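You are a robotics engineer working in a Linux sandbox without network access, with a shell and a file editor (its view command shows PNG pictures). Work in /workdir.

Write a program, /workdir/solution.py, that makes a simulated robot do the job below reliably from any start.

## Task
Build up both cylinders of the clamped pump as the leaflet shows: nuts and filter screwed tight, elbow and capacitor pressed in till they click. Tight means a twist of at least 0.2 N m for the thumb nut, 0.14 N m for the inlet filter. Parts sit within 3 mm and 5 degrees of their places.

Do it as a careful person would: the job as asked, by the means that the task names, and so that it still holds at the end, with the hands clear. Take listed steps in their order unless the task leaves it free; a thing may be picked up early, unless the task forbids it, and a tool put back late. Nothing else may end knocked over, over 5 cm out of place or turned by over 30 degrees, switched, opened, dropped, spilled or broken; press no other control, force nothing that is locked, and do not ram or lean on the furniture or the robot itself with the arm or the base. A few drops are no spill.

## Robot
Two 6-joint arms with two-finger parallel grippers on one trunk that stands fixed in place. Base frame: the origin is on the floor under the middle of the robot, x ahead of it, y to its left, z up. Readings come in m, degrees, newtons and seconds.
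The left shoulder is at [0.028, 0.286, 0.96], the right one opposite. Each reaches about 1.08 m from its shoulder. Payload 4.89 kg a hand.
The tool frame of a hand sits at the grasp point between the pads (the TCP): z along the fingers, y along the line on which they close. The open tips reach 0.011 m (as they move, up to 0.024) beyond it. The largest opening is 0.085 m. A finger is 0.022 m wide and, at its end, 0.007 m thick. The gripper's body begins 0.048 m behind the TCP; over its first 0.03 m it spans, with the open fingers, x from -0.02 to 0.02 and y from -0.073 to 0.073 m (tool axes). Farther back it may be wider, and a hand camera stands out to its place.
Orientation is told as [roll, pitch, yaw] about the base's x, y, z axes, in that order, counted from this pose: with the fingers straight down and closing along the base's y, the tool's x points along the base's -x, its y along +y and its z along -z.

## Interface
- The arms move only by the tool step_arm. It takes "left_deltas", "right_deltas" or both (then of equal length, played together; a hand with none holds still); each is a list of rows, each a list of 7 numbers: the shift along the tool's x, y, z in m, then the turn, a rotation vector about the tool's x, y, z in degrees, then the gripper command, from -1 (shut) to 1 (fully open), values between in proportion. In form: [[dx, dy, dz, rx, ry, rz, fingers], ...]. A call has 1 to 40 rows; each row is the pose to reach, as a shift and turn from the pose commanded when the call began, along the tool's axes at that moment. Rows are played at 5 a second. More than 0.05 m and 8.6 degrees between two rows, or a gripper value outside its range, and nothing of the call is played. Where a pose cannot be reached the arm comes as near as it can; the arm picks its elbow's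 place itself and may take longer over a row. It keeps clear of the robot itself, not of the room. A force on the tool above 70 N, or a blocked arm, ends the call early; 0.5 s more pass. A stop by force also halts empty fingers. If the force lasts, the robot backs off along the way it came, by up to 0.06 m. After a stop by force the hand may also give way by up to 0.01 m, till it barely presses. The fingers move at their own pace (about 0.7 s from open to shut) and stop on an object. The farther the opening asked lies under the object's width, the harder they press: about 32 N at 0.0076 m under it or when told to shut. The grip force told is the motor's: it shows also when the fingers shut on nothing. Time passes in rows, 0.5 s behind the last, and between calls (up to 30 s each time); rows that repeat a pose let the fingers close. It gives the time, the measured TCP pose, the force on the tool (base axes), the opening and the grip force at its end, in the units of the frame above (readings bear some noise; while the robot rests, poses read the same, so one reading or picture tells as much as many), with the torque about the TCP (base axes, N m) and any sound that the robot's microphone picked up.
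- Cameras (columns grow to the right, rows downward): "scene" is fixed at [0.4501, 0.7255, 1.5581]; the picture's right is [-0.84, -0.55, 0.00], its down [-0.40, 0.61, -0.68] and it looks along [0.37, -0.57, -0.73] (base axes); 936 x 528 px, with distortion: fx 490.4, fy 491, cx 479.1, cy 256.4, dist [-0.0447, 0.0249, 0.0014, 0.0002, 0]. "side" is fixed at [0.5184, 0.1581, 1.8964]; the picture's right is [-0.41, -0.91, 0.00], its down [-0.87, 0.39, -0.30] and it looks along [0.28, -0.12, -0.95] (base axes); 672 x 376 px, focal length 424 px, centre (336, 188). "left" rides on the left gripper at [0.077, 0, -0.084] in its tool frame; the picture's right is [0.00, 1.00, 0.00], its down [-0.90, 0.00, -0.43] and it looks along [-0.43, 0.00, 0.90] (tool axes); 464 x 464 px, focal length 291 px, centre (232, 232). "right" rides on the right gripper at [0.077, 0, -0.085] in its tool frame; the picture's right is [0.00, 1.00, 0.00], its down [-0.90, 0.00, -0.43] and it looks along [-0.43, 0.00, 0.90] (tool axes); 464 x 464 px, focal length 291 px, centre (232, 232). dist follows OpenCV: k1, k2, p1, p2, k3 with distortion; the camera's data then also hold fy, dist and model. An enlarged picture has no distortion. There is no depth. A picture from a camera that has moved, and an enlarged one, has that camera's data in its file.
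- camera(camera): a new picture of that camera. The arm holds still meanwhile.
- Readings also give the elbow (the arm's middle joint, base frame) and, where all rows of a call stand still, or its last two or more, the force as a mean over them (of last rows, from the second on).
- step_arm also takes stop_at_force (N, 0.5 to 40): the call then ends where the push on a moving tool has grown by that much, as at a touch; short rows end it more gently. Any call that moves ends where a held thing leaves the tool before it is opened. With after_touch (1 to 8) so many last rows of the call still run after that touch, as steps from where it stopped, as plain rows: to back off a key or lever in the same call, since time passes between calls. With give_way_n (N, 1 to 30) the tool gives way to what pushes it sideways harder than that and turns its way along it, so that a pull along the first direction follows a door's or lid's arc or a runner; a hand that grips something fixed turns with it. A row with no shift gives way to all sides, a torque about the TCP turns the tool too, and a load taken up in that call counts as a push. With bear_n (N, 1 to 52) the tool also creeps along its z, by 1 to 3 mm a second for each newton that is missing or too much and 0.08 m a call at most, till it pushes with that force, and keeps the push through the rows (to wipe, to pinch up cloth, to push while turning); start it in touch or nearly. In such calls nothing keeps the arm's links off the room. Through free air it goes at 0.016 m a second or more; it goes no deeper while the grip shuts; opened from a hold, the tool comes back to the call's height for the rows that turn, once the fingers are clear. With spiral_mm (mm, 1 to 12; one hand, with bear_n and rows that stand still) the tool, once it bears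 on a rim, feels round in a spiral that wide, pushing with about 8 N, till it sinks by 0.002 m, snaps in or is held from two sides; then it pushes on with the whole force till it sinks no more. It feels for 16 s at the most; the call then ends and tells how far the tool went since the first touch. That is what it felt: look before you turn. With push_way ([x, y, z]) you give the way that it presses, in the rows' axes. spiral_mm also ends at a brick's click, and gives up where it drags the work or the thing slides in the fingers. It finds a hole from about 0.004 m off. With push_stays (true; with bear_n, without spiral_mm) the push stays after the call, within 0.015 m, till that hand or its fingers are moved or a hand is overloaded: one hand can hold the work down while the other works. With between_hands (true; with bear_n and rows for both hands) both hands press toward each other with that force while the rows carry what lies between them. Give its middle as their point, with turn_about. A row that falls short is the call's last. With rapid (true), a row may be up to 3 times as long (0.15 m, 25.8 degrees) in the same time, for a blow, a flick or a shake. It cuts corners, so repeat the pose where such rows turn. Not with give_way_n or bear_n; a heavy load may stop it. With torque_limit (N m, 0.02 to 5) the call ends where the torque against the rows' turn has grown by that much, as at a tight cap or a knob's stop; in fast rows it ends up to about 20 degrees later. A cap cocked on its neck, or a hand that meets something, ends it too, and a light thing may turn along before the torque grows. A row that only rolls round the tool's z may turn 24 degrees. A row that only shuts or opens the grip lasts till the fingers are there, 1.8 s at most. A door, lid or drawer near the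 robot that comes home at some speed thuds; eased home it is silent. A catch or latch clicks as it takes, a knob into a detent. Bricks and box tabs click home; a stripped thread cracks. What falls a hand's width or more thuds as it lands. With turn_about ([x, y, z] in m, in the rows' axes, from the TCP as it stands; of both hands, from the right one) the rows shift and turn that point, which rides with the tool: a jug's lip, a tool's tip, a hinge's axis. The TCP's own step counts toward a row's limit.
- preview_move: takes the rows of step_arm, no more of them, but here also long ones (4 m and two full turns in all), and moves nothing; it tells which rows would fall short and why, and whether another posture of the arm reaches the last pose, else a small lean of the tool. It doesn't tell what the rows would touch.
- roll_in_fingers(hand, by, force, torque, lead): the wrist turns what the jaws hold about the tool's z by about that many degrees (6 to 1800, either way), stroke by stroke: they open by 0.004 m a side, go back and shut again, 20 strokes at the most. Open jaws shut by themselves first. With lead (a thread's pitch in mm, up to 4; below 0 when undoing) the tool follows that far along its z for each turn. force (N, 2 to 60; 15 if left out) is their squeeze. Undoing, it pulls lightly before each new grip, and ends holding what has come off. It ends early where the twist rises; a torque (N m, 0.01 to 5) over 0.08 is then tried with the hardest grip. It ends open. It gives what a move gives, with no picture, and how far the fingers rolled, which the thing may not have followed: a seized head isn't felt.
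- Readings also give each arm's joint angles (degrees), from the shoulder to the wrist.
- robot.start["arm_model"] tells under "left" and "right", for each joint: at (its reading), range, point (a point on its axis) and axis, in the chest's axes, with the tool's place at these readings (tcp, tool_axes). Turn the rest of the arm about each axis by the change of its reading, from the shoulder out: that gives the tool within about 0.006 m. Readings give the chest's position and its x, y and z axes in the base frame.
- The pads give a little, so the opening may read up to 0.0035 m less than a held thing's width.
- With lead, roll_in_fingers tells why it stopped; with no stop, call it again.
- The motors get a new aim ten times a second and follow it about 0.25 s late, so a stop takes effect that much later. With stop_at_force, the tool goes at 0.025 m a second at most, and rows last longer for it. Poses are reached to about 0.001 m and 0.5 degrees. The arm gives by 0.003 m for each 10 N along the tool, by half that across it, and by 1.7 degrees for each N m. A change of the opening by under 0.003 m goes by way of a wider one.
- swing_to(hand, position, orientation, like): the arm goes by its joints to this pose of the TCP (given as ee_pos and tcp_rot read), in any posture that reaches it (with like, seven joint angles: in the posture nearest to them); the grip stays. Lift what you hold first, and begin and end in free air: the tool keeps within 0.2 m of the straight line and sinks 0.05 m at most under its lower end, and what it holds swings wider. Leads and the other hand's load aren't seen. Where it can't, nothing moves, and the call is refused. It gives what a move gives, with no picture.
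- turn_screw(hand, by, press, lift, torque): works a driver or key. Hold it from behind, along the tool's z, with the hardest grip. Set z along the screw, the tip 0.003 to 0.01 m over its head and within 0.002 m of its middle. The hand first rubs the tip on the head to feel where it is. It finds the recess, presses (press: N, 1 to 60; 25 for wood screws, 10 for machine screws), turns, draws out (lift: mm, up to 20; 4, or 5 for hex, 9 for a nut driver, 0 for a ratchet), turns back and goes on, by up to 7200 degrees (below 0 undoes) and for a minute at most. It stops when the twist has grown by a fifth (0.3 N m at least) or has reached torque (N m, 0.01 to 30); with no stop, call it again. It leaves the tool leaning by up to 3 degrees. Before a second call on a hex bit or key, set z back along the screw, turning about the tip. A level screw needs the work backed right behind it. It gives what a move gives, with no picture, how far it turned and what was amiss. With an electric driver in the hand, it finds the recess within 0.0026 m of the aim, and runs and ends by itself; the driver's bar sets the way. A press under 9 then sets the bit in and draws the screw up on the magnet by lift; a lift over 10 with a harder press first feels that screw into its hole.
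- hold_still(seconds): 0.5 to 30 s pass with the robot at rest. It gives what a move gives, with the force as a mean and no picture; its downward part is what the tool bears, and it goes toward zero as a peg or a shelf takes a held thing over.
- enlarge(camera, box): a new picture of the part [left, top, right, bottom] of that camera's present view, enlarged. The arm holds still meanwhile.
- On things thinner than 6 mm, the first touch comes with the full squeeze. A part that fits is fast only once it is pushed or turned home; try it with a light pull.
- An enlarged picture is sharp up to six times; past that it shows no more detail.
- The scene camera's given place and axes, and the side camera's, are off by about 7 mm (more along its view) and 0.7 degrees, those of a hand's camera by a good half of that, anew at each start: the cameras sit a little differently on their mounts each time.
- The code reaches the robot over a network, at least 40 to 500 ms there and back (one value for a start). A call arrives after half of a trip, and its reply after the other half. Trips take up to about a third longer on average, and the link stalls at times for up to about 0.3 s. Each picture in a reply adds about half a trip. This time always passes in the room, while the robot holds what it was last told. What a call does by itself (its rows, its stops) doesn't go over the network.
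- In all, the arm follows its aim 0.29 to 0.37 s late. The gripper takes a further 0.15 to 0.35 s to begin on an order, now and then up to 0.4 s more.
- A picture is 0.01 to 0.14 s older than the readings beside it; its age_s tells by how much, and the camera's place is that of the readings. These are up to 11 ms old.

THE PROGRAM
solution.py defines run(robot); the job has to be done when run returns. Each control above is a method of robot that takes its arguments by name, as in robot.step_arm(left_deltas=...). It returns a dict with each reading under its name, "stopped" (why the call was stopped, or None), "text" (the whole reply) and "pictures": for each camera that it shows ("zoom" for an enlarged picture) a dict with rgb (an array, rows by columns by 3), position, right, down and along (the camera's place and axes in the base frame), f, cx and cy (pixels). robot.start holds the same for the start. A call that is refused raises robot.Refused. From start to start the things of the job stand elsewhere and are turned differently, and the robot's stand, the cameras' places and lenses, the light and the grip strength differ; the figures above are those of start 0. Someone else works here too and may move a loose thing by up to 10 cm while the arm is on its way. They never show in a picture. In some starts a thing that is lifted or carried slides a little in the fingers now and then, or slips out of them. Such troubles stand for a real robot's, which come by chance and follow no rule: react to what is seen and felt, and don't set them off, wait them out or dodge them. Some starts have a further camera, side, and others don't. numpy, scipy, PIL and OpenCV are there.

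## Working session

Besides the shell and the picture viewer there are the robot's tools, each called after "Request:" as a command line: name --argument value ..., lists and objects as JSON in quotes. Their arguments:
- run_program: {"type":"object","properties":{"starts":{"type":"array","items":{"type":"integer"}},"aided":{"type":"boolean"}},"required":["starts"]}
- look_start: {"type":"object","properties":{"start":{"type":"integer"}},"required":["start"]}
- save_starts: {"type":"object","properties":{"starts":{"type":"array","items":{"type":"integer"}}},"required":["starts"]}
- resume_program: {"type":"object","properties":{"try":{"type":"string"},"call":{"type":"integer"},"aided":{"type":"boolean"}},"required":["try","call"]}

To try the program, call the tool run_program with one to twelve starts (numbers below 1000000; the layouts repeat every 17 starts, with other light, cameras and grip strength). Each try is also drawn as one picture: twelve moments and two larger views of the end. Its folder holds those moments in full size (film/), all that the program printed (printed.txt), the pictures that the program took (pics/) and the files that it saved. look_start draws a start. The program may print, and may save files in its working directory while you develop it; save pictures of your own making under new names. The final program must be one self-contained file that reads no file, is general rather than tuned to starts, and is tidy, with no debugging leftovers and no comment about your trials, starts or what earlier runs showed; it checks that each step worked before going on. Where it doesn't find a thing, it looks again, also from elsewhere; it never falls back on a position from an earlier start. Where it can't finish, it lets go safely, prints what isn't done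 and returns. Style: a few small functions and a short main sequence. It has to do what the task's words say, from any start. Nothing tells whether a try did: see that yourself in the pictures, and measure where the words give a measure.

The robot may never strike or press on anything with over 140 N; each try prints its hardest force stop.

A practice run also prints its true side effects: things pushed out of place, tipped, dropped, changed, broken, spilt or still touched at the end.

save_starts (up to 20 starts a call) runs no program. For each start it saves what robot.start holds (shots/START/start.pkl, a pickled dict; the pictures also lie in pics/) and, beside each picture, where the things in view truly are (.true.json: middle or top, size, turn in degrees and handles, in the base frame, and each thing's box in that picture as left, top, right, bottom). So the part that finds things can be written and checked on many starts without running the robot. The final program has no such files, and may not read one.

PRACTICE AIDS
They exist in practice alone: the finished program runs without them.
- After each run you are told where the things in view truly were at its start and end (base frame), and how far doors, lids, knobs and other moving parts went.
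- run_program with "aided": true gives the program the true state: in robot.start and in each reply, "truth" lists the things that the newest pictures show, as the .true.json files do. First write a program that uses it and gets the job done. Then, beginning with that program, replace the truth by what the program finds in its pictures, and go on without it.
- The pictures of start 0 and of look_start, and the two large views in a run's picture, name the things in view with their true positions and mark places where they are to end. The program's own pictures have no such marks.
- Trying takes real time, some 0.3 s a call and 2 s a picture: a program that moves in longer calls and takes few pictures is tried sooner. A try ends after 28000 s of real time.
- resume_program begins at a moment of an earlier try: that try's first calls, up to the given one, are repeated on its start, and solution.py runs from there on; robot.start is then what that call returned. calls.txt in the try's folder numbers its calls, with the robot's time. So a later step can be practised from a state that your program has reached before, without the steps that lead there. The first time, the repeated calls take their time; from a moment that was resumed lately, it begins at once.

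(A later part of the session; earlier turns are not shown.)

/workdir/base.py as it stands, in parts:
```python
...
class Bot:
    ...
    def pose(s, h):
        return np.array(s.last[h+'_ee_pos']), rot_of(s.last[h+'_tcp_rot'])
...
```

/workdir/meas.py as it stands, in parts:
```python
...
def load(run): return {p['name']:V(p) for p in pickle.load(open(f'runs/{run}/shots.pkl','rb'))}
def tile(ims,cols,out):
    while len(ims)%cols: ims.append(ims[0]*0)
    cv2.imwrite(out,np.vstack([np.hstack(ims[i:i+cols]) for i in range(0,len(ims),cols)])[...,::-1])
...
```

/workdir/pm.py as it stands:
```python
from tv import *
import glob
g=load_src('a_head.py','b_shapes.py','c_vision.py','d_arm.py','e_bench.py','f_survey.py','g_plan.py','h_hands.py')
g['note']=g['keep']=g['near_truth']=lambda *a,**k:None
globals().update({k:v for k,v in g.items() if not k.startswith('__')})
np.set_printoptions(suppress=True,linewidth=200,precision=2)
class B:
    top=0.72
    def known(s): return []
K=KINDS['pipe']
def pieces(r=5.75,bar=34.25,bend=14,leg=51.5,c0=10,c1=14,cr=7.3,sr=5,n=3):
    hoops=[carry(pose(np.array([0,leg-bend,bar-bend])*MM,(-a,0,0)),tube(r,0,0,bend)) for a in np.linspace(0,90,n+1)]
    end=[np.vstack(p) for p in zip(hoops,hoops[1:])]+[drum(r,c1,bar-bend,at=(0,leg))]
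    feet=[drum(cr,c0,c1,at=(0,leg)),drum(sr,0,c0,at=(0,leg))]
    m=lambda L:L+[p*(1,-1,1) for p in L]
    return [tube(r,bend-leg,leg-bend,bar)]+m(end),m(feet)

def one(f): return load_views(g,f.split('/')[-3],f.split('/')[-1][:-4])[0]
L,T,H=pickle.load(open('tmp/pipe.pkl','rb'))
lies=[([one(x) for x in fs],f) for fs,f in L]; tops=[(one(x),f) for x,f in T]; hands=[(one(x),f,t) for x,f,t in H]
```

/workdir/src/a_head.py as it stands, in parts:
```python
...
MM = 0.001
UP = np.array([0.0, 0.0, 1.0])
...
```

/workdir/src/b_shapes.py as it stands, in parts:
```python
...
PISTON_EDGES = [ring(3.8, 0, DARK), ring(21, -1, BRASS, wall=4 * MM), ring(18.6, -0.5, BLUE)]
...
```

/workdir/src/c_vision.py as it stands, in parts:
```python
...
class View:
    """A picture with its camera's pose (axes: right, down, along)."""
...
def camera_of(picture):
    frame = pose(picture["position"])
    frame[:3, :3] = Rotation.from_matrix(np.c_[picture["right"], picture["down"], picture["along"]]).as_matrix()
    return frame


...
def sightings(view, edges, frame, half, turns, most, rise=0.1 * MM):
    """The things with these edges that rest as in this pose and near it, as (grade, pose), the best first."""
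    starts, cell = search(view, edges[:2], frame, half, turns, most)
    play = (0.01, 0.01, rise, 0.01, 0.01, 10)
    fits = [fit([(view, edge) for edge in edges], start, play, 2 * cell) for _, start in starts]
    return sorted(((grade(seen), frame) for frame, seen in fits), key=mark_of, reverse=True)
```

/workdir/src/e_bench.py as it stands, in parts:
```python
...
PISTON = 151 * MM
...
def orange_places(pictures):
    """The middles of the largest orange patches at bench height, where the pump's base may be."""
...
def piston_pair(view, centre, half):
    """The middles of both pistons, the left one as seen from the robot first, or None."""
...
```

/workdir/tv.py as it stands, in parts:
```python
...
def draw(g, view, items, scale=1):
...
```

```bash
cd /workdir && cat > t60.py <<'E'
from pm import *
import json, sys
def pic(run, n):
    d=json.load(open(f'runs/{run}/pics/{n}.json')); d['rgb']=cv2.imread(f'runs/{run}/pics/{n}.png')[...,::-1].copy()
    return View(d, camera_of(d))
def zooms(run): return sorted(f.split('/')[-1][:-5] for f in glob.glob(f'runs/{run}/pics/*_zoom.json'))
if __name__=='__main__':
    run='033_start180'
    names=zooms(run)
    pics={k:dict(json.load(open(f'runs/{run}/pics/000_{k}.json')),rgb=cv2.imread(f'runs/{run}/pics/000_{k}.png')[...,::-1].copy()) for k in ('left','right','scene','side')}
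    place=orange_places(pics)[0]; print(place)
    v=pic(run,names[0]); pair=piston_pair(v,place+PISTON*UP,0.15); print(pair)
    centre=(pair[0]+pair[1])/2
    ims=[]
    for n in names:
        v=pic(run,n)
        s=sightings(v, PISTON_EDGES, pose(centre), 0.11, 0, 4, rise=2*MM)
        print(n, [(round(m,2), (f[:3,3]*1e3).round(0).tolist()) for m,f in s], piston_pair(v,centre,0.11) is not None)
        ims.append(draw(g,v,[(f'{m:.2f}',PISTON_EDGES,f) for m,f in s if m>0.2]))
    tile(ims,6,'tmp/v.png',0.7)
E
OMP_NUM_THREADS=1 python t60.py
```

```text
[ 0.75 -0.04  0.72]
(array([0.79, 0.02, 0.87]), array([ 0.79, -0.12,  0.87]))
004_zoom [(np.float64(0.99), [785.0, -118.0, 879.0]), (np.float64(0.85), [786.0, 15.0, 878.0]), (np.float64(0.17), [709.0, -131.0, 874.0]), (np.float64(0.15), [710.0, 36.0, 874.0])] True
015_zoom [(np.float64(0.93), [791.0, 16.0, 876.0]), (np.float64(0.92), [791.0, -116.0, 876.0]), (np.float64(0.11), [732.0, 22.0, 874.0]), (np.float64(0.08), [732.0, -124.0, 874.0])] True
017_zoom [(np.float64(0.98), [789.0, 15.0, 876.0]), (np.float64(0.95), [789.0, -116.0, 876.0]), (np.float64(0.11), [716.0, -29.0, 874.0]), (np.float64(0.11), [716.0, -113.0, 875.0])] True
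020_zoom [(np.float64(1.0), [788.0, -115.0, 876.0]), (np.float64(0.95), [789.0, 16.0, 875.0]), (np.float64(0.2), [786.0, 55.0, 874.0]), (np.float64(0.14), [716.0, -74.0, 874.0])] True
022_zoom [(np.float64(0.98), [789.0, 16.0, 875.0]), (np.float64(0.92), [789.0, -115.0, 875.0]), (np.float64(0.17), [841.0, 23.0, 874.0]), (np.float64(0.12), [748.0, -47.0, 874.0])] True
025_zoom [(np.float64(1.0), [788.0, 15.0, 875.0]), (np.float64(0.93), [788.0, -116.0, 875.0]), (np.float64(0.15), [737.0, -19.0, 875.0]), (np.float64(0.09), [711.0, 10.0, 874.0])] True
027_zoom [(np.float64(0.99), [790.0, 14.0, 875.0]), (np.float64(0.93), [790.0, -117.0, 875.0]), (np.float64(0.1), [730.0, -124.0, 874.0]), (np.float64(0.1), [730.0, 22.0, 874.0])] True
031_zoom [(np.float64(0.98), [793.0, 13.0, 882.0]), (np.float64(0.71), [792.0, -120.0, 880.0]), (np.float64(0.09), [732.0, 21.0, 874.0]), (np.float64(0.09), [731.0, -128.0, 874.0])] True
034_zoom [(np.float64(0.9), [788.0, 20.0, 882.0]), (np.float64(0.67), [789.0, -114.0, 878.0]), (np.float64(0.14), [718.0, -66.0, 874.0]), (np.float64(0.1), [734.0, -91.0, 874.0])] True
037_zoom [(np.float64(1.0), [787.0, 19.0, 880.0]), (np.float64(0.89), [786.0, -114.0, 878.0]), (np.float64(0.13), [745.0, -46.0, 874.0]), (np.float64(0.12), [717.0, -75.0, 874.0])] True
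039_zoom [(np.float64(0.95), [789.0, -112.0, 879.0]), (np.float64(0.61), [790.0, 22.0, 877.0]), (np.float64(0.12), [776.0, -143.0, 874.0]), (np.float64(0.08), [706.0, -12.0, 874.0])] True
042_zoom [(np.float64(0.99), [785.0, -113.0, 880.0]), (np.float64(0.87), [786.0, 19.0, 880.0]), (np.float64(0.2), [736.0, -79.0, 874.0]), (np.float64(0.15), [736.0, 7.0, 874.0])] True
044_zoom [(np.float64(0.99), [786.0, 14.0, 881.0]), (np.float64(0.98), [785.0, -119.0, 881.0]), (np.float64(0.09), [727.0, -126.0, 874.0]), (np.float64(0.07), [727.0, 23.0, 874.0])] True
047_zoom [(np.float64(0.97), [782.0, -114.0, 879.0]), (np.float64(0.96), [783.0, 18.0, 880.0]), (np.float64(0.14), [718.0, -72.0, 874.0]), (np.float64(0.11), [717.0, 18.0, 874.0])] True
049_zoom [(np.float64(0.97), [787.0, 20.0, 879.0]), (np.float64(0.96), [787.0, -113.0, 878.0]), (np.float64(0.17), [712.0, -84.0, 874.0]), (np.float64(0.12), [740.0, -54.0, 875.0])] True
052_zoom [(np.float64(0.93), [788.0, -111.0, 880.0]), (np.float64(0.59), [790.0, 22.0, 876.0]), (np.float64(0.11), [711.0, -101.0, 874.0]), (np.float64(0.1), [712.0, -5.0, 874.0])] True
054_zoom [(np.float64(0.76), [791.0, 16.0, 879.0]), (np.float64(0.63), [792.0, -117.0, 877.0]), (np.float64(0.11), [697.0, -113.0, 874.0]), (np.float64(0.1), [728.0, 13.0, 874.0])] True
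```

View /workdir/tmp/v.png

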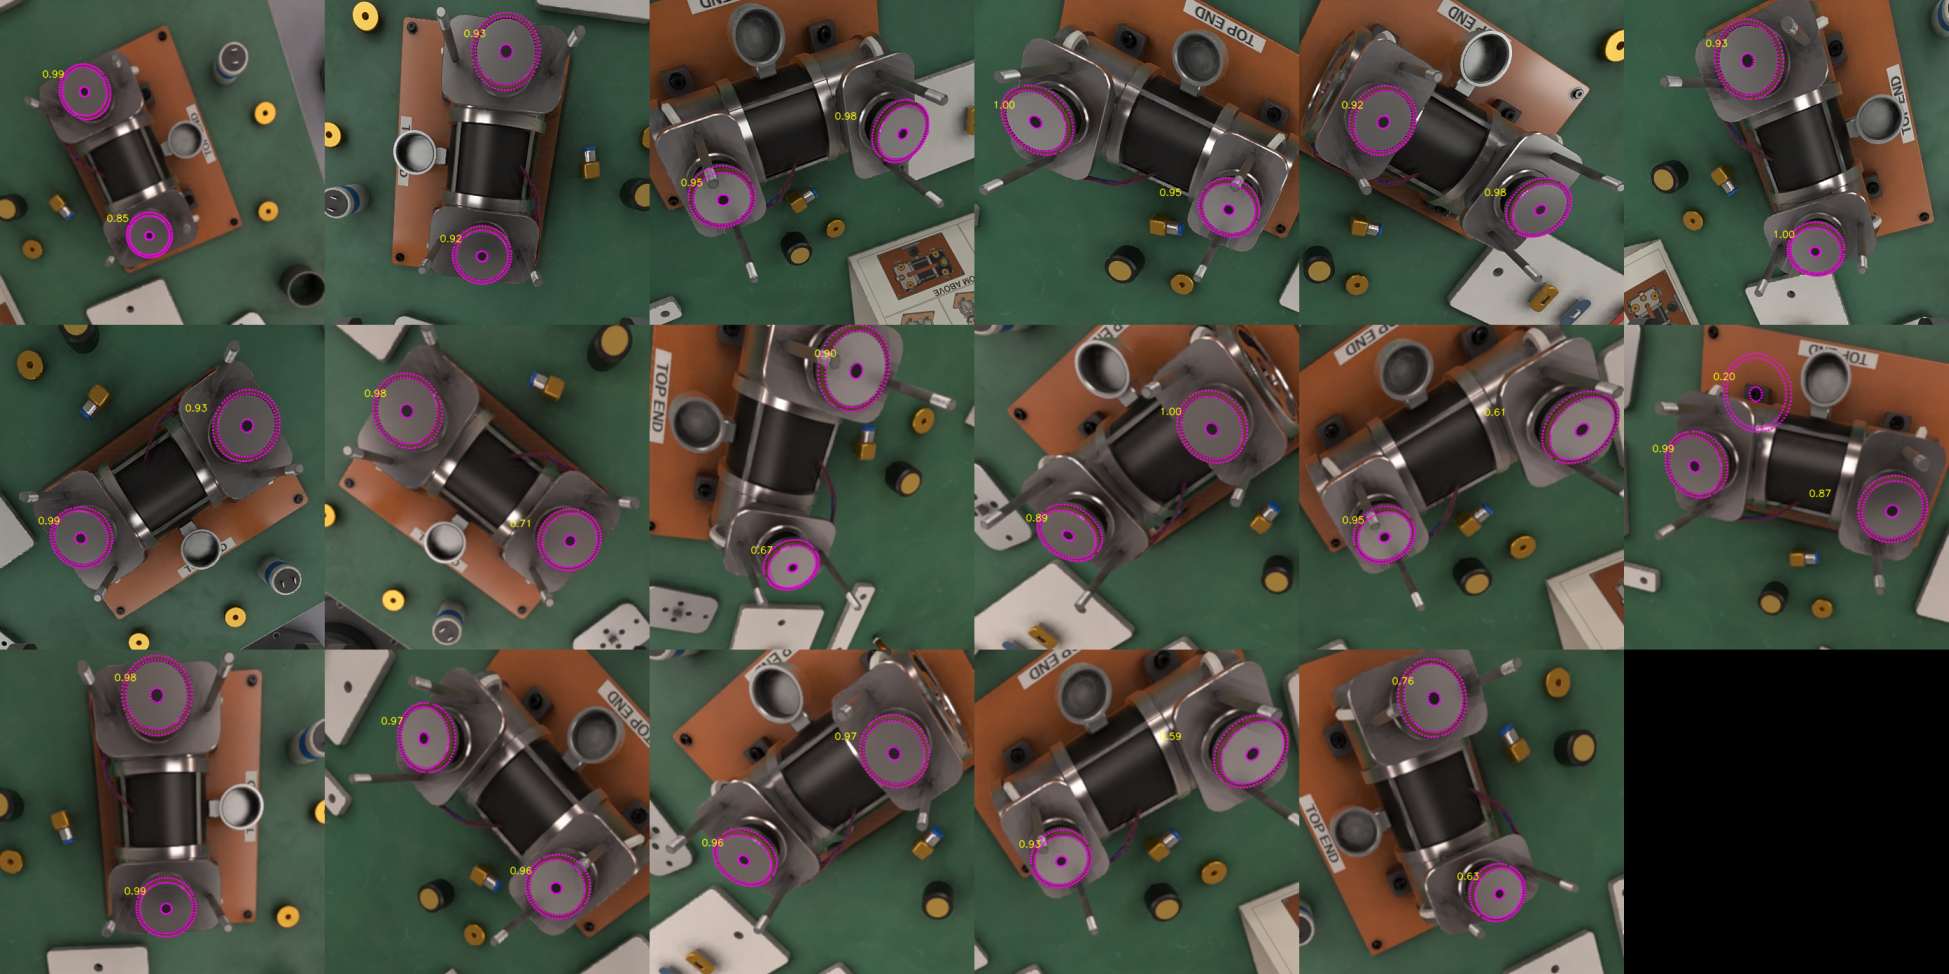

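```bash
cd /workdir && cat > t61.py <<'E'
from t60 import *
run='033_start180'
for z in (0.871,0.870,0.868):
  print(z)
  for n in zooms(run)[7:]:
    v=pic(run,n); centre=np.array([0.786,-0.0515,z])
    s=sightings(v, PISTON_EDGES, pose(centre), 0.11, 0, 4, rise=2*MM)
    p=piston_pair(v,centre,0.11)
    print(n, [(float(round(m,2)), (f[:3,3]*1e3).round(0).tolist()) for m,f in s[:2]], p and round(np.linalg.norm(p[0]-p[1])*1e3,1))
E
OMP_NUM_THREADS=1 python t61.py
```

```text
0.871
031_zoom [(0.37, [793.0, -121.0, 873.0]), (0.36, [793.0, 15.0, 872.0])] None
034_zoom [(0.49, [792.0, -117.0, 872.0]), (0.28, [793.0, 19.0, 872.0])] None
037_zoom [(0.59, [787.0, -117.0, 873.0]), (0.5, [787.0, 18.0, 874.0])] 135.0
039_zoom [(0.58, [792.0, 24.0, 872.0]), (0.55, [791.0, -112.0, 874.0])] 135.6
042_zoom [(0.48, [786.0, -116.0, 873.0]), (0.41, [787.0, 20.0, 872.0])] 136.5
044_zoom [(0.43, [786.0, 15.0, 873.0]), (0.36, [785.0, -121.0, 872.0])] None
047_zoom [(0.96, [783.0, 18.0, 878.0]), (0.55, [784.0, -116.0, 874.0])] 134.4
049_zoom [(0.62, [787.0, -116.0, 873.0]), (0.55, [788.0, 19.0, 875.0])] 134.9
052_zoom [(0.52, [792.0, 23.0, 872.0]), (0.49, [792.0, -111.0, 873.0])] 135.5
054_zoom [(0.54, [793.0, -119.0, 872.0]), (0.41, [793.0, 16.0, 872.0])] 136.2
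0.87
031_zoom [(0.37, [793.0, -122.0, 871.0]), (0.34, [794.0, 15.0, 871.0])] None
034_zoom [(0.43, [792.0, -117.0, 871.0]), (0.28, [794.0, 19.0, 871.0])] None
037_zoom [(0.57, [787.0, -118.0, 872.0]), (0.49, [787.0, 17.0, 872.0])] 135.3
039_zoom [(0.57, [793.0, 24.0, 871.0]), (0.49, [792.0, -112.0, 872.0])] 136.1
042_zoom [(0.44, [786.0, -116.0, 871.0]), (0.38, [787.0, 20.0, 871.0])] None
044_zoom [(0.35, [786.0, 15.0, 871.0]), (0.35, [786.0, -121.0, 871.0])] None
047_zoom [(0.56, [784.0, 18.0, 875.0]), (0.51, [785.0, -117.0, 872.0])] 135.4
049_zoom [(0.59, [787.0, -117.0, 872.0]), (0.45, [788.0, 18.0, 873.0])] 135.2
052_zoom [(0.51, [792.0, 23.0, 871.0]), (0.43, [793.0, -112.0, 871.0])] 136.0
054_zoom [(0.47, [793.0, -119.0, 871.0]), (0.36, [793.0, 16.0, 871.0])] None
0.868
031_zoom [(0.32, [793.0, -122.0, 869.0]), (0.32, [794.0, 15.0, 869.0])] None
034_zoom [(0.38, [793.0, -118.0, 869.0]), (0.28, [795.0, 19.0, 868.0])] None
037_zoom [(0.58, [787.0, -120.0, 869.0]), (0.45, [787.0, 17.0, 869.0])] 136.3
039_zoom [(0.41, [794.0, 25.0, 869.0]), (0.39, [793.0, -112.0, 869.0])] None
042_zoom [(0.37, [787.0, -117.0, 869.0]), (0.29, [787.0, 20.0, 869.0])] None
044_zoom [(0.35, [786.0, 16.0, 869.0]), (0.33, [786.0, -121.0, 869.0])] None
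047_zoom [(0.47, [785.0, -118.0, 869.0]), (0.34, [787.0, 17.0, 869.0])] None
049_zoom [(0.55, [788.0, -118.0, 869.0]), (0.42, [788.0, 18.0, 869.0])] 136.3
052_zoom [(0.43, [793.0, 24.0, 869.0]), (0.35, [794.0, -112.0, 869.0])] None
054_zoom [(0.42, [794.0, -120.0, 869.0]), (0.33, [794.0, 16.0, 869.0])] None
```

```bash
cd /workdir && grep -h "calibrate" runs/*/printed.txt runs/*/log.txt 2>/dev/null | grep -o "\[.*" | tr -d '[]' | awk 'NF>=6{print $1,$2,$3}' | sort -u | python -c "
import sys,numpy as np
a=np.array([[float(x) for x in l.split()] for l in sys.stdin]); print(len(a), a.std(0), a.min(0), a.max(0)); print(np.sort(a[:,2]).round(1))"; ls runs/032_start73; cat runs/033_start175/printed.txt
```

```text
calls.txt
film.png
log.txt
printed.txt
solution.py
state_01_72.pkl
state_02_116.pkl
state_03_141.pkl
state_04_166.pkl
state_05_193.pkl
state_06_389.pkl
state_07_414.pkl
state_09_475.pkl
state_99_52.pkl
views
trying again: the right arm was stopped (stopped in row 1 (right hand): the arm was blocked (forearm on something outside); the commanded pose is now the measured one)Traceback (most recent call last):
  File "<string>", line 3, in <module>
    a=np.array([[float(x) for x in l.split()] for l in sys.stdin]); print(len(a), a.std(0), a.min(0), a.max(0)); print(np.sort(a[:,2]).round(1))
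                 ~~~~~^^^
ValueError: could not convert string to float: '-0.0578,'
```

```bash
cd /workdir && cat src/g_plan.py
```

```text
# ---------------------------------------------------------------- choosing a grip

SPARE = 0.008       # the open fingers stand this much wider than the part
OVER_STUDS = 0.213


@dataclass
class Hold:
    tool: np.ndarray        # the tool's pose in the part's frame
    width: float            # 0 where the shut fingers only push
    cost: float = 0.0
    rough: bool = False     # whether the part may shift as the fingers close, or under them as they drag it

    @property
    def opening(self):
        return self.width and self.width + SPARE


@dataclass
class Plan:
    cost: float = np.inf
    part: Part = None
    arm: Arm = None
    hold: Hold = None
    start: np.ndarray = None    # the part's pose as the fingers close on it
    end: np.ndarray = None      # the part's pose where it is let go
    seat: Seat = None
    stop: bool = False          # whether it only goes as far as a stop on the bench


def cheapest(plans):
    return min(plans, key=lambda plan: plan.cost, default=Plan())


def likenesses(name, frame):
    return [frame @ spun(yaw) for yaw in range(0, 360, KINDS[name].turns or 15)]


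def by_attitude(frames):
    """Groups poses by the one of their six axis directions that points up most."""
    groups = {}
    for frame in frames:
        axis = np.argmax(abs(frame[2, :3]))
        groups.setdefault(tuple(np.eye(3)[axis] * np.sign(frame[2, axis])), []).append(frame)
    return groups.items()


def holds(name, ups, tilts):
    """The ways to grip a part that keep the tips off what it rests on, with each of these directions up.
    A hand that leans reaches farther, and can set upright what lies on its side."""
    kind = KINDS[name]
    for grip, side, tilt in product(kind.grips, (90, -90)[:1 + (kind.turns == 360)], tilts):
        tool = pose(turn=grip.turn) @ spun(side) @ DOWN @ pose(turn=(0, tilt, 0))
        across, closing, ahead = tool[:3, :3].T
        if np.max(ups @ ahead) > 0.01 or any(up[2] <= 0 and abs(up @ closing) > 0.1 for up in ups):
            continue
        middle = np.array([0, grip.y, grip.tips + 6])
        shift = np.zeros(3)
        for up in np.array(ups):
            way = unit(up - up @ closing * closing)
            depth = 6 if up[2] > 0 else middle @ up - (kind.body[0] @ up).min() / MM - 1.5
            shift += way * max(0, 11 * abs(across @ way) - 6 * ahead @ way - shift @ way - depth)
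        tool[:3, 3] = (middle + shift + 6 * ahead) * MM - tip_reach(grip.width * MM) * ahead
        yield Hold(tool, grip.width * MM, grip.cost)


def lowest_tip(tool, width):
    """The middle of the lowest corners of the finger tips, from the middle between them."""
    corners = carry(tool, list(product((-0.011, 0.011), (-width / 2 - 0.007, width / 2 + 0.007), [0])))
    return corners[corners[:, 2] < corners[:, 2].min() + 0.001].mean(axis=0)


def tips_at(place, tool, width):
    """The tool, moved till its tips are over a place and their lowest corner is at that place's height."""
    return pose(place - lowest_tip(tool, width)[2] * UP - tip_reach(width) * tool[:3, 2]) @ tool


def rough_holds(name, frame):
    """The ways to grab a part however it lies: across where it is narrow, with a level line of closing."""
    points = carry(frame, np.vstack(KINDS[name].body))
    middle = middle_of(name, frame)
    low = max(points[:, 2].min() + min(KINDS[name].grips[0].tips, 1.5) * MM, points[:, 2].max() - 0.035)
    spans = [(points - middle) @ spun(yaw)[:3, 1] for yaw in range(0, 360, 6)]
    widths = np.ptp(spans, axis=1)
    narrow = (widths < ndimage.minimum_filter1d(widths, 5, mode="wrap") + 0.0003) & (widths < WIDEST - SPARE)
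    for k, lean in product(np.flatnonzero(narrow), range(-45, 46, 15)):
        tool = spun(6 * k) @ DOWN @ pose(turn=(0, lean, 0))
        place = middle + tool[:3, 1] * (spans[k].max() - widths[k] / 2) + 0.5 * (middle[2] - low) * tool[:3, 2]
        yield Hold(np.linalg.solve(frame, tips_at(np.r_[place[:2], low], tool, widths[k])), widths[k], rough=True)


def backed(tool, distance):
    """The tool, drawn back from between its pads, as nearly upward as that goes."""
    upright = tool[2, 1]
    return pose(distance * unit(UP - upright * tool[:3, 1] - 0.15 * abs(upright) * tool[:3, 2])) @ tool


def hover(arm, tool):
    return arm.drawn_in(raised(backed(tool, 0.035), 0.055))


def lean_cost(tool):
    return (180 - tilt_of(tool)) ** 2 / 800


class Room:
    """Everything that a hand has to keep clear of while it handles one part."""

    def __init__(self, bench, part, more=()):
        self.bench, self.part = bench, part
        self.underfoot = (8 - min(KINDS[part.name].grips[0].tips, 2)) * MM
        self.things = cKDTree(np.vstack([bench.obstacles(but=part), *more]))

    def risk(self, arm, hold, tools):
        """What speaks against taking the open hand through these poses."""
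        fingers, body = map(np.vstack, zip(*(arm.balls(tool, hold.opening) for tool in tools)))
        fingers[:, 2] += self.underfoot
        fingers, body = (min(gap(self.things, balls), np.min(balls[:, 2] - balls[:, 3]) - self.bench.top + spare)
                         for balls, spare in ((fingers, 0.003), (body, 0.005)))
        if min(body, fingers) < -0.003:
            return np.inf
        failed = sum(np.linalg.norm(between(tool, tools[-1]) * [1e3, 1e3, 1e3, 1, 1, 1]) < 12 for tool in self.part.failed)
        closeness = 4 * max(0, 1 - fingers / 0.008) ** 2 + 8 * max(0, 1 - body / 0.02) ** 2
        return closeness + 3 * failed + lean_cost(tools[-1]) + abs(arm.roll(tools[-1])) / 300

    def safest(self, arm, hold, frames, lift=0.02):
        """Of these poses of the part, the one that is safest to come to with this hold, as (risk, pose)."""
        options = [(self.risk(arm, hold, [frame @ hold.tool]), k) for k, frame in enumerate(frames)
                   if arm.reaches(raised(frame @ hold.tool, lift))]
        best = (np.inf, None)
        for least, k in sorted(options):
            if least >= best[0]:
                break
            tool = frames[k] @ hold.tool
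            stations = [self.bench.above(arm, hover(arm, tool)), hover(arm, tool), backed(tool, 0.035), tool]
            risk = self.risk(arm, hold, [at for a, b in zip(stations, stations[1:]) for at in arm.path(a, b, 0.03)])
            best = (risk, frames[k]) if risk < best[0] else best
        return best

    def plan(self, ends, lift=0.02, straight=False):
        """The safest way to bring the part to one of these poses. Where the wrist cannot turn far enough,
        the fingers may come a little askew, and turn the part as they close. A thin part off its perch
        is pinched with the corners of the tips, since their flat ends would ride over it."""
        bench, part, kind, options = self.bench, self.part, KINDS[self.part.name], []
        flat = kind.thin and (abs(part.frame[2, 3] - bench.top - kind.perch * MM) > 0.002 or tilt_of(part.frame) > 3)
        tilts = [0] if straight else [tilt for tilt in np.arange(-180, 180, 7.5) if tilt or not flat]
        skews = [0, 9, -9] if kind.turns and kind.size[2] > 20 else [0]
        for (up, starts), (end_up, stops) in product(by_attitude(likenesses(part.name, part.frame)), by_attitude(ends)):
            for hold in holds(part.name, (up, end_up), tilts):
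                leans = sum(min(lean_cost(frame @ hold.tool) for frame in frames[::4]) for frames in (starts, stops))
                for arm, skew in product(bench.arms, skews):
                    cost = hold.cost + 0.3 * (arm not in bench.busy) + apart(part.frame, stops[0]) + abs(skew) / 3
                    options.append((cost + 0.9 * leans, Plan(cost, part, arm, hold), skew, starts, stops))
        return self.best_of(options, lift)

    def best_of(self, options, lift=0.02):
        """The best of some options, each as (least cost, plan, skew, poses to start from, poses to end in)."""
        best = Plan()
        for least, plan, skew, starts, stops in sorted(options, key=lambda option: option[0]):
            if least >= best.cost:
                break
            risk, start = self.safest(plan.arm, plan.hold, [turned(frame, skew) for frame in starts])
            if plan.cost + risk < best.cost:
                more, end = self.safest(plan.arm, plan.hold, stops, lift)
                best = cheapest([best, replace(plan, cost=plan.cost + risk + more, start=start, end=end)])
        return best

    def grabs(self, stops):
        """The options for taking the part, as it lies, to one of these poses."""
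        for hold, arm in product(rough_holds(self.part.name, self.part.frame), self.bench.arms):
            plan = Plan(4 * len(self.part.failed), self.part, arm, hold)
            yield plan.cost + 2 * lean_cost(self.part.frame @ hold.tool), plan, 0, [self.part.frame], stops

    def shoves(self, spots):
        """The options for pushing the part toward one of these places with the shut fingers, from behind or on its top."""
        frame, middle = self.part.frame, middle_of(self.part.name, self.part.frame)
        points = carry(frame, np.vstack(KINDS[self.part.name].body))
        low, high = points[:, 2].min(), points[:, 2].max()
        leans = [pose()] + [pose(turn=carry(spun(yaw), (lean, 0, 0))) for lean in (22, 44) for yaw in range(0, 360, 45)]
        for yaw, length in product(range(0, 360, 30), (0.04, 0.08)):
            way = spun(yaw)[:3, 0]
            end = pose(length * way) @ frame
            gaps = self.things.query(np.linspace(points, points + length * way, round(length / 0.005) + 1)[1:] + 0.005 * UP)[0]
            crowding = np.maximum(0, 0.03 - gaps[[len(gaps) // 2, -1]].min(axis=1)).sum()
            gain = cdist([middle], spots).min() - cdist([middle + length * way], spots).min()
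            cost = 12 + 150 * crowding + 15 * np.mean(gaps < 0.004, axis=1).sum() - 60 * gain
            behind = (middle - way * (np.max((middle - points) @ way) + 0.014)) * (1, 1, 0)
            for lean, spin in product(leans, range(0, 360, 90)):
                tool = lean @ spun(yaw + spin) @ DOWN
                places = [(False, behind + (low + rise) * UP) for rise in (0.002, 0.014) if low + rise < high - 0.003]
                places.append((True, np.r_[(middle - lowest_tip(tool, 0))[:2], high - 0.003]))
                for (on_top, place), arm in product(places, self.bench.arms):
                    hold = Hold(np.linalg.solve(frame, tips_at(place, tool, 0)), 0, rough=on_top)
                    plan = Plan(cost + 6 * on_top, self.part, arm, hold)
                    yield plan.cost + 2 * lean_cost(tool), plan, 0, [frame], [end]

    def route(self, arm, held, goal, margin):
        """The straight way to a tool pose with the part in the hand, lifted just enough to pass over everything:
        a part that slips then does not fall far."""
        start, goal = (raised(tool, self.bench.top - tool[2, 3]) for tool in (arm.aim, goal))
        tools, heights, points = [start] + arm.path(start, goal, 0.02), [], self.things.data
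        for tool in tools:
            load = part_solid(self.part.name, tool @ held, step=12)
            balls = np.vstack([*arm.balls(raised(tool, 0.1), arm.gap), np.c_[load + 0.1 * UP, np.zeros(len(load))]])
            near = points[cKDTree(balls[:, :2]).query(points[:, :2])[0] < 0.045 + margin]
            spare = (balls[:, 3:] + margin) ** 2 - cdist(balls[:, :2], near[:, :2], "sqeuclidean")
            lifts = np.where(spare > 0, near[:, 2] + np.sqrt(abs(spare)) - balls[:, 2:3], -1)
            heights.append(0.1 + lifts.max(initial=self.bench.top + 0.028 + margin - np.min(balls[:, 2] - balls[:, 3])))
        heights = ndimage.maximum_filter1d(heights, 5)
        heights = np.minimum(np.maximum.accumulate(heights), np.maximum.accumulate(heights[::-1])[::-1])
        return [arm.drawn_in(raised(tool, height)) for tool, height in zip(tools, heights)]


def free_spots(bench, part, arm):
    """A few bare places on the bench, far from other things, that this arm reaches well."""
    others = [part_solid(other.name, other.frame) for other in bench.known() if other is not part] + [pump_solid(bench.pump)]
    spots = bench.bare[::7]
    crowding = np.maximum(0, 0.11 - cKDTree(np.vstack(others)[:, :2]).query(spots[:, :2])[0])
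    stretch = np.maximum(0, np.linalg.norm((spots - arm.base)[:, :2], axis=1) - 0.8)
    way = np.linalg.norm(spots - part.frame[:3, 3], axis=1)
    costs = 20 * crowding + 50 * stretch + way + 9 * (way < 0.04)
    for _ in range(4):
        spot = spots[np.argmin(costs)]
        costs[np.linalg.norm(spots - spot, axis=1) < 0.08] += 9
        yield spot


def as_it_lies(name, frame, spots):
    """The poses of a part that is only shifted to one of these places, and turned about the vertical."""
    frame = pose(-np.r_[middle_of(name, frame)[:2], lowest(name, frame)]) @ frame
    return [pose(spot) @ spun(yaw) @ frame for spot in spots for yaw in range(0, 360, 30)]


def stops_for(bench, part, seat):
    """Poses on the bench from which a part is easy to put on, as (cost, poses): standing, turned about as it
    has to go on, or lying with its top toward the arm."""
    kind, end = KINDS[part.name], bench.pump @ seat.frame
    arm = bench.nearer_arm(end)
    spots = list(free_spots(bench, part, arm))
    yaws = [yaw_of(like) + more for like in likenesses(part.name, end) for more in (-50, 0, 50)] if kind.turns else range(0, 360, 20)
    lying = [resting(part.name, spot, turn, yaw) for spot, turn, yaw in product(spots, kind.lies, range(0, 360, 30))]
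    return [(4, [pose(spot) @ spun(yaw) for spot in spots for yaw in yaws]),
            (14, [frame for frame in lying if frame[:2, 2] @ unit((arm.base - frame[:3, 3])[:2]) > 0.05])]


def to_bench(bench, part, seat):
    room, best = Room(bench, part), Plan()
    for cost, stops in stops_for(bench, part, seat):
        if cost < best.cost:
            plan = room.plan(stops)
            best = cheapest([best, replace(plan, cost=plan.cost + cost, seat=seat, stop=True)])
    return best


def to_seat(bench, part, seat):
    ends = likenesses(seat.name, bench.pump @ seat.frame)
    return replace(Room(bench, part).plan(ends, OVER_STUDS - seat.z * MM, straight=seat.twist > 0), seat=seat)


def into_the_open(bench, part, seat):
    """A way to get a part out of a corner where no proper grip can be had."""
    room, spots = Room(bench, part), list(free_spots(bench, part, bench.nearer_arm(part.frame)))
    plan = room.best_of(chain(room.grabs(as_it_lies(part.name, part.frame, spots)), room.shoves(spots)))
    return replace(plan, seat=seat, stop=True)


def detour(bench, parts, seat, direct=Plan()):
    """A way for one of these parts by a stop on the bench, unless the direct one is better."""
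    plan = cheapest([direct] + [to_bench(bench, part, seat) for part in parts])
    if plan.cost > 33 or plan.part.stubborn:
        rescue = cheapest(into_the_open(bench, part, seat) for part in parts)
        return rescue if rescue.part else plan
    return plan


def choose(bench, seat):
    """The safest way to bring a part to its seat. One that has fallen on the pump or against it goes first."""
    parts = bench.loose(seat.name)
    fallen = [part for part in parts if apart(part.frame, bench.pump) < 0.13]
    parts = sorted(fallen, key=lambda part: np.linalg.norm((part.frame - bench.pump @ seat.frame)[:3, 3]))[:1] or parts
    plan = cheapest(to_seat(bench, part, seat) for part in parts)
    if plan.cost > 4.5 or plan.part.stubborn:
        plan = detour(bench, parts, seat, plan)
    if not plan.part:
        raise Trouble(f"no {seat.name} can be got at")
    return plan


def walled_in(bench):
    """The loose parts that will be much harder to get at once the pump has grown, with their seats, the easiest first."""
    found = []
    for part in bench.known():
        if apart(part.frame, bench.pump) < 0.3:
            turn = max(k for k, seat in enumerate(LEAFLET) if seat.name == part.name)
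            built = [part_solid(seat.name, bench.pump @ seat.frame) for seat in LEAFLET[:turn]]
            now, then = (Room(bench, part, more).plan(likenesses(part.name, part.frame)).cost for more in ((), built))
            if then > max(now + 2, 5):
                found.append((now, part, LEAFLET[turn]))
    return [move[1:] for move in sorted(found, key=lambda move: move[0])]
```

```bash
cd /workdir && grep -h "calibrate" runs/*/log.txt 2>/dev/null | grep rms | grep -o "\[.*" | tr -d '[],' | awk 'NF>=6{print $1,$2,$3}' | sort -u | python -c "
import sys,numpy as np
a=np.array([[float(x) for x in l.split()] for l in sys.stdin]); print(len(a), a.std(0), a.min(0), a.max(0)); print(np.sort(a[:,2]).round(1))"; cat src/h_hands.py
```

```text
159 [2.54107385 2.72693014 4.63198208] [ -4.7571  -6.4155 -11.5512] [ 6.2816  6.6992 11.3776]
[-11.6  -9.2  -9.2  -8.9  -8.7  -8.6  -8.5  -8.4  -8.3  -8.2  -8.2  -7.7
  -7.1  -7.1  -6.3  -6.2  -6.2  -6.2  -6.   -5.7  -5.6  -5.5  -5.4  -5.4
  -5.3  -5.   -4.9  -4.7  -4.5  -4.3  -4.2  -4.1  -4.   -3.9  -3.7  -3.4
  -3.3  -3.2  -3.2  -3.   -3.   -3.   -2.9  -2.7  -2.7  -2.4  -2.3  -2.3
  -2.3  -2.2  -2.   -1.9  -1.7  -1.7  -1.6  -1.5  -1.4  -1.4  -1.3  -1.2
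  -1.2  -1.1  -1.1  -1.1  -1.   -1.   -0.9  -0.9  -0.8  -0.7  -0.5  -0.5
  -0.5  -0.5  -0.5  -0.4  -0.4  -0.2  -0.1  -0.1   0.1   0.2   0.2   0.2
   0.3   0.4   0.4   0.4   0.5   0.5   0.6   0.6   0.7   0.7   0.8   0.8
   0.9   1.    1.    1.1   1.2   1.3   1.3   1.5   1.5   1.6   1.7   1.9
   2.    2.1   2.1   2.2   2.4   2.5   2.6   2.7   2.9   2.9   3.1   3.1
   3.3   3.6   3.7   3.8   3.8   3.9   3.9   4.    4.1   4.1   4.2   4.3
   4.4   4.5   4.5   4.7   4.8   5.1   5.2   5.3   5.6   5.6   5.6   5.9
   5.9   6.5   6.6   6.8   7.2   7.4   7.4   7.6   8.3   9.1   9.1   9.2
  10.   11.   11.4]
# ---------------------------------------------------------------- picking up and putting on

FIRM, SLID = (MM, 0.4 * MM, 0.2 * MM, 0.3, 1, 0.3), (MM, 0.4 * MM, 2 * MM, 0.3, 4, 0.3)      # a part's play in the fingers


def lies_as(name, frame, goal, shift, turn):
    """Whether a part lies as in this pose, or in one that looks the same."""
    step = KINDS[name].turns or 1
    return close_to(frame @ spun(step * round(yaw_of(np.linalg.solve(frame, goal)) / step)), goal, shift, turn)


def seen_in_hand(view, name, tool, held, width):
    """How a part lies in the fingers, where its weight can slide it down the pads and turn it on them.
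    Gives the share of its edges that show, and its pose in the tool's frame."""
    before, pads, bar = tool @ held, tool @ pose(UP * 0.013), UP * KINDS[name].bar * MM

    def tried(start, play):
        between_pads = [(view, edge) for edge in edges_of(name, start, view)
                        if abs((outline(view, edge, start)[0] - tool[:3, 3]) @ tool[:3, 1]).min() < width / 2]
        frame, seen = fit(between_pads, start, play, 3 * MM, axes=tool)
        change = between(pads, frame @ np.linalg.solve(before, pads))
        slide = pads[:3, :3] @ change[:3] / MM
        doubt = 0.025 * np.linalg.norm([*slide[:2], max(slide[2], -0.3 * slide[2])]) + 0.003 * np.linalg.norm(change[3:])
        return (2 * seen.mean() + seen.min()) / 3 - doubt, seen.mean(), frame

    def likeliest(starts, play):
        return max((tried(start, play) for start in starts), key=mark_of)

    if bar.any():
        before = likeliest([before @ pose(bar, (0, roll, 0)) @ pose(-bar) for roll in range(-16, 17, 2)], FIRM)[2]
    found = firm = tried(before, FIRM)
    if firm[1] < 0.5 or not close_to(before, firm[2], 1.2, 2):
        slid = likeliest((raised(pads @ pose((way * turn / 10 * MM, 0, 0), (0, turn, 0)) @ np.linalg.solve(pads, before), -drop * MM)
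                          for way, drop, turn in product((-1, 0, 1), (0, 4, 8), range(-60, 61, 12))), SLID)
        found = slid if slid[0] > firm[0] + 0.05 else firm
    return found[1], np.linalg.solve(tool, found[2])


class Job:
    """One part's way from where it lies to where a plan takes it."""

    def __init__(self, bench, plan):
        self.bench, self.plan, self.room = bench, plan, Room(bench, plan.part)
        self.arm, self.part, self.name, self.seat = plan.arm, plan.part, plan.part.name, plan.seat
        self.end = plan.end
        self.held = np.linalg.inv(plan.hold.tool)       # the part's pose in the tool's frame
        self.lifted = False
        self.fast = not (plan.seat.click or plan.seat.twist)

    def look(self, frame):
        return self.arm.look(middle_of(self.name, frame), size_of(self.name) + 0.015)

    def tool(self, height):
        """The tool's pose with the part so many mm over the end of its way."""
        return raised(self.end, height * MM) @ np.linalg.inv(self.held)

    def height(self):
        note("at", (between(self.end, self.arm.now @ self.held) * [1e3, 1e3, 1e3, 1, 1, 1]).round(1), self.arm.force, self.arm.sounds)
        return (self.arm.now - self.tool(0))[2, 3] / MM

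    def tips(self, tool):
        """The height of the lowest corner of the finger tips."""
        width = self.plan.hold.width
        return carry(tool, list(product((-0.011, 0.011), (-width / 2, width / 2), [tip_reach(width)])))[:, 2].min()

    def feel_grip(self):
        if abs(self.arm.gap - self.plan.hold.width) > 0.0023 or "left the tool" in (self.arm.reply["stopped"] or ""):
            raise Trouble(f"the fingers have no hold on the {self.name}")

    def guarded(self, goal, stride, force):
        """A move with the part in the hand that ends at a touch. Tells whether there was one."""
        stopped = self.arm.move(goal, stride=stride, stop_at_force=force)
        self.feel_grip()
        return stopped is not None

    def reach(self):
        """Brings the open fingers round the part, with two looks on the way. Gives its pose as they close on it."""
        arm, hold, known = self.arm, self.plan.hold, self.part.frame
        arm.opening = hold.opening
        self.part.failed += (self.plan.start @ hold.tool,)
        self.bench.travel(arm, hover(arm, self.plan.start @ hold.tool))
        view = self.look(known)
        frame = find_near(view, self.name, known)
        if frame is None:
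            frame = still_there(view, self.name, known)
        keep(view, "spot " + self.name, name=self.name, frame=known, found=[(0, frame)] * (frame is not None), truth=arm.robot.truth, tool=arm.now)
        if frame is None or not close_to(known, frame, 8, 8):
            raise Trouble(f"the {self.name} is not where it was")
        self.part.frame, start = frame, frame @ np.linalg.solve(known, self.plan.start)
        tool = start @ hold.tool
        depth = part_solid(self.name, frame)[:, 2].max() - self.tips(tool)
        arm.settle(backed(tool, depth + 0.01), 1.2 * MM)
        view = self.look(frame)
        seen = shares(sights_of(self.name, frame, view), frame, 2 * MM)
        keep(view, "near " + self.name, name=self.name, frame=frame, found=[(seen.mean(), frame)], truth=arm.robot.truth, tool=arm.now)
        note("near", seen.round(2))
        if seen.mean() < 0.3:
            raise Trouble(f"the {self.name} is no longer under the hand")
        if not arm.move(tool, stride=0.003, stop_at_force=5):
            arm.settle(tool, 0.7 * MM)
        elif (arm.now - tool)[2, 3] > max((depth - 0.009) * (tilt_of(frame) < 45), 0.0055):
            raise Trouble(f"the hand met something on its way to the {self.name}")
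        return start

    def pick(self):
        """Closes the fingers on the part. A thin one is held gently, so that it does not spring away,
        and where the tips have met what it lies on, they bear on that as they close."""
        arm, thin, frame = self.arm, KINDS[self.name].thin, self.reach()
        opening = self.plan.hold.width - 0.004 if thin else 0
        if thin and arm.reply["stopped"]:
            arm.bear_down(12, 3)
            arm.opening = opening
            arm.bear_down(12, 7)
        else:
            arm.grip(opening)
        self.feel_grip()
        self.held[(0, 2), 3] = np.linalg.solve(arm.now, frame)[(0, 2), 3]
        if self.seat.twist and any(lies_as(self.name, frame, self.bench.pump @ seat.frame, 7, 10) for seat in LEAFLET if seat.twist):
            self.unscrew()

    def lift(self, margin):
        """Lifts the part clear of what it rests on. Gives the rest of its way."""
        arm, self.lifted = self.arm, True
        way = self.room.route(arm, self.held, self.tool(0), margin)
        rise = [arm.drawn_in(raised(arm.aim, height)) for height in np.linspace(0, (way[0] - arm.aim)[2, 3], 5)[1:]]
        if arm.move(*rise, stride=0.006, stop_at_force=12):
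            raise Trouble(f"the {self.name} did not come up with the hand")
        return way

    def turn_toward(self, ends):
        """Chooses among these ends by how the part now lies in the fingers. Tells whether one can be reached."""
        _, end = self.room.safest(self.arm, replace(self.plan.hold, tool=np.linalg.inv(self.held)), ends)
        self.end = self.end if end is None else end
        return end is not None

    def see_grip(self):
        """Sees how the part lies in the fingers. Tells whether it has kept its place in them."""
        self.feel_grip()
        view, before = self.look(self.arm.now @ self.held), self.held
        share, held = seen_in_hand(view, self.name, self.arm.now, before, self.plan.hold.width)
        keep(view, "hand " + self.name, name=self.name, frame=self.arm.now @ before, found=[(share, self.arm.now @ held)], tool=self.arm.now, truth=self.arm.robot.truth)
        note("in hand", self.name, share, (between(before, held) * [1e3, 1e3, 1e3, 1, 1, 1]).round(1), near_truth(self.arm.robot.truth, self.name, self.arm.now @ held))
        if share < 0.33:
            raise Trouble(f"the {self.name} lies askew in the fingers")
        self.held = held
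        if self.seat.twist and not self.plan.stop and (abs(held[0, 3]) > 1.8 * MM or tilt_of(held) < 176):
            raise Trouble(f"the {self.name} is off the hand's axis")
        if close_to(before, held, 3, 3):
            return True
        if not self.turn_toward(likenesses(self.name, self.end)):
            raise Trouble(f"the {self.name} has slid too far in the fingers")
        return False

    def bring(self):
        """Carries the part over the end of its way, and follows how it slides in the fingers."""
        self.lift(0.015)
        self.see_grip()
        for _ in range(3):
            self.arm.go(*self.room.route(self.arm, self.held, self.tool(0), 0.015), stride=0.02)
            if self.see_grip():
                return
        raise Trouble(f"the {self.name} keeps sliding in the fingers")

    def put_on(self):
        arm, seat = self.arm, self.seat
        free = max(0.7 - (self.tips(self.tool(0)) - self.end[2, 3]) / MM, 0)    # tips that reach under a thin part let it fall this far
        arm.settle(self.tool(self.height()), 1.5 * MM)
        if self.guarded(self.tool(seat.entry + 2.5), 0.005, 6):
            raise Trouble(f"the {self.name} met something over its seat")
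        arm.settle(self.tool(seat.entry + 2.5), 0.4 * MM)
        self.height()
        arm.sounds = []
        if not self.guarded(self.tool(seat.entry - 4), 0.001, 3):
            self.guarded(self.tool(free or -2), 0.002, 4)
        if self.height() > free + 1.5 or seat.click and "snap" not in arm.sounds:
            arm.bear_down(10, 3, spiral_mm=3)
            self.feel_grip()
        if seat.click:
            self.press()
        elif seat.twist:
            self.screw()
        elif self.height() > free + 3.2:
            keep(self.look(self.end), "blocked " + self.name, name=self.name, frame=self.end, found=[], truth=arm.robot.truth)
            raise Trouble(f"the {self.name} did not go down")

    def press(self):
        for force in (12, 20, 28):
            if "snap" not in self.arm.sounds and self.height() < 5:
                self.guarded(raised(self.arm.aim, -0.012), 0.001, force)
        self.fast = "snap" in self.arm.sounds
        self.height()
        if not self.fast:
            raise Trouble(f"the {self.name} did not click")

    def screw(self):
        if self.height() > self.seat.entry + 0.5:
            raise Trouble(f"the {self.name} did not find its thread")
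        self.lifted, turns = False, 0
        for _ in range(9):
            more, twist = self.arm.twist(by=1800, lead=self.seat.pitch, torque=1.4 * self.seat.twist)
            turns += more
            note("turns", turns, twist, self.height())
            if twist > 1.1 * self.seat.twist:
                self.fast = turns * self.seat.pitch > 2.5
                return

    def unscrew(self):
        for _ in range(4):
            self.arm.twist(by=-1800, lead=-self.seat.pitch, torque=0.6)
            if self.arm.reply["stopped"]:
                break
        self.arm.grip(0)
        self.feel_grip()

    def set_down(self):
        """Lowers what the fingers hold till it rests on something."""
        for height, stride in ((0.003, 0.002), (-0.004, 0.0007)):
            drop = self.bench.top + height - lowest(self.name, self.arm.now @ self.held)
            if self.arm.move(raised(self.arm.aim, drop), stride=stride, stop_at_force=2.5):
                break

    def let_go(self):
        arm = self.arm
        if arm.opening < self.plan.hold.opening - SPARE / 2:
            arm.grip(max(arm.gap, self.plan.hold.width) + SPARE)
        tool = arm.aim
        arm.move(backed(tool, 0.035), stride=0.007)
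        arm.go(hover(arm, tool))

    def do(self):
        self.pick()
        self.bring()
        self.part.failed = ()
        if self.plan.stop:
            self.set_down()
        else:
            try:
                self.put_on()
            except Trouble as trouble:
                note("TROUBLE once", trouble)
                self.bring()
                self.put_on()
        self.part.frame = self.end
        self.let_go()

    def back_out(self):
        """Leaves the hand empty and in free air. What it still holds it lowers onto a bare place."""
        if self.lifted and self.arm.holds_something():
            with suppress(Trouble):
                if any(self.turn_toward(stops) for _, stops in stops_for(self.bench, self.part, self.seat)):
                    self.arm.go(*self.lift(0.04), stride=0.02)
        if self.lifted and self.arm.holds_something():
            self.set_down()
            frame = self.arm.now @ self.held
            self.part.frame = raised(frame, max(0, self.bench.top - lowest(self.name, frame)))
        elif self.lifted:
            self.part.frame = pose((*self.arm.now[:2, 3], self.bench.top))
        self.let_go()

    def in_place(self):
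        """Whether the part is seen where it was left, from where the hand is or else from above.
        After a grip that did not work, it has to show plainly."""
        frame, least = self.part.frame, 0.75 if self.part.failed else 0.45
        view = self.look(frame)
        keep(view, "done " + self.name, name=self.name, frame=frame, found=[(0, frame)], truth=self.arm.robot.truth, seat=not self.plan.stop)
        note("done", near_truth(self.arm.robot.truth, self.name, frame))
        if still_there(view, self.name, frame, least) is not None:
            return True
        view = self.bench.look_at(middle_of(self.name, frame), 0.25, size_of(self.name) + 0.02)
        keep(view, "done " + self.name, name=self.name, frame=frame, found=[(0, frame)], truth=self.arm.robot.truth, seat=not self.plan.stop)
        return still_there(view, self.name, frame, least) is not None

    def follow_up(self):
        """Searches for the part if it is not where it was left, and notes whether it is fitted."""
        bench, part = self.bench, self.part
        if not self.in_place():
            bench.parts.remove(part)
            part.frame = track_down(bench, self.name, part.frame)
            bench.parts.append(part)
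        if apart(part.frame, self.plan.start) > 0.015:
            part.failed = ()
        part.fitted = self.fast and lies_as(self.name, part.frame, bench.pump @ self.seat.frame, 3, 5)


class Grab(Job):
    """A part is taken as it lies to a bare place. How it sits in the fingers does not matter."""

    def feel_grip(self):
        if self.arm.gap < self.arm.opening + 0.0015:
            raise Trouble(f"the fingers have no hold on the {self.name}")

    def bring(self):
        self.arm.go(*self.lift(0.03), stride=0.02)


class Shove(Job):
    """A part is pushed into the open with the shut fingers."""

    def do(self):
        arm, tool, on_top = self.arm, self.plan.start @ self.plan.hold.tool, self.plan.hold.rough
        arm.opening = 0
        self.part.failed += (tool,)
        self.bench.travel(arm, hover(arm, tool))
        arm.move(backed(tool, 0.035), raised(tool, -0.012 * on_top), stride=0.003, stop_at_force=5)
        if (arm.now - tool)[2, 3] > 0.02:
            raise Trouble(f"the hand met something on its way to the {self.name}")
        way = pose((self.end - self.plan.start)[:3, 3])
        if on_top:
            arm.bear_down(8, 4)
            arm.move(way @ arm.aim, stride=0.004, stop_at_force=25, bear_n=8, push_way=arm.downward())
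        else:
            arm.move(way @ arm.aim, stride=0.004, stop_at_force=12)
        self.part.frame = self.end
        self.let_go()


def attempt(bench, plan):
    """Carries out a plan, and tells whether the part is on its seat after that."""
    note("PLAN", plan.part.name, plan.arm.name, round(plan.cost, 1), "SHOVE" if not plan.hold.width else "GRAB" if plan.hold.rough else "STOP" if plan.stop else "seat", "lean", round(180 - tilt_of(plan.start @ plan.hold.tool)), round(180 - tilt_of(plan.end @ plan.hold.tool)), plan.start[:3, 3].round(3), "tilt", round(tilt_of(plan.start)), round(tilt_of(plan.end)), plan.arm.reply["clock"])
    job = (Shove if not plan.hold.width else Grab if plan.hold.rough else Job)(bench, plan)
    try:
        job.do()
    except (Trouble, bench.robot.Refused) as trouble:
        print(f"trying again: {trouble}")
        note("TROUBLE", trouble)
        scene(bench)
        job.back_out()
    job.follow_up()
    return plan.part.fitted


def move_aside(bench, part, seat):
    for _ in range(5):
        plan = detour(bench, [part], seat)
        if not plan.part:
            return
        attempt(bench, plan)
        if plan.hold.width and apart(part.frame, plan.end) < 0.02:
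            return


def build(bench, seat):
    if not bench.loose(seat.name):
        bench.parts.append(Part(seat.name, track_down(bench, seat.name, bench.pump), SURE))
    if not any(attempt(bench, choose(bench, seat)) for _ in range(15)):
        raise Trouble(f"the {seat.name} did not go on")
```

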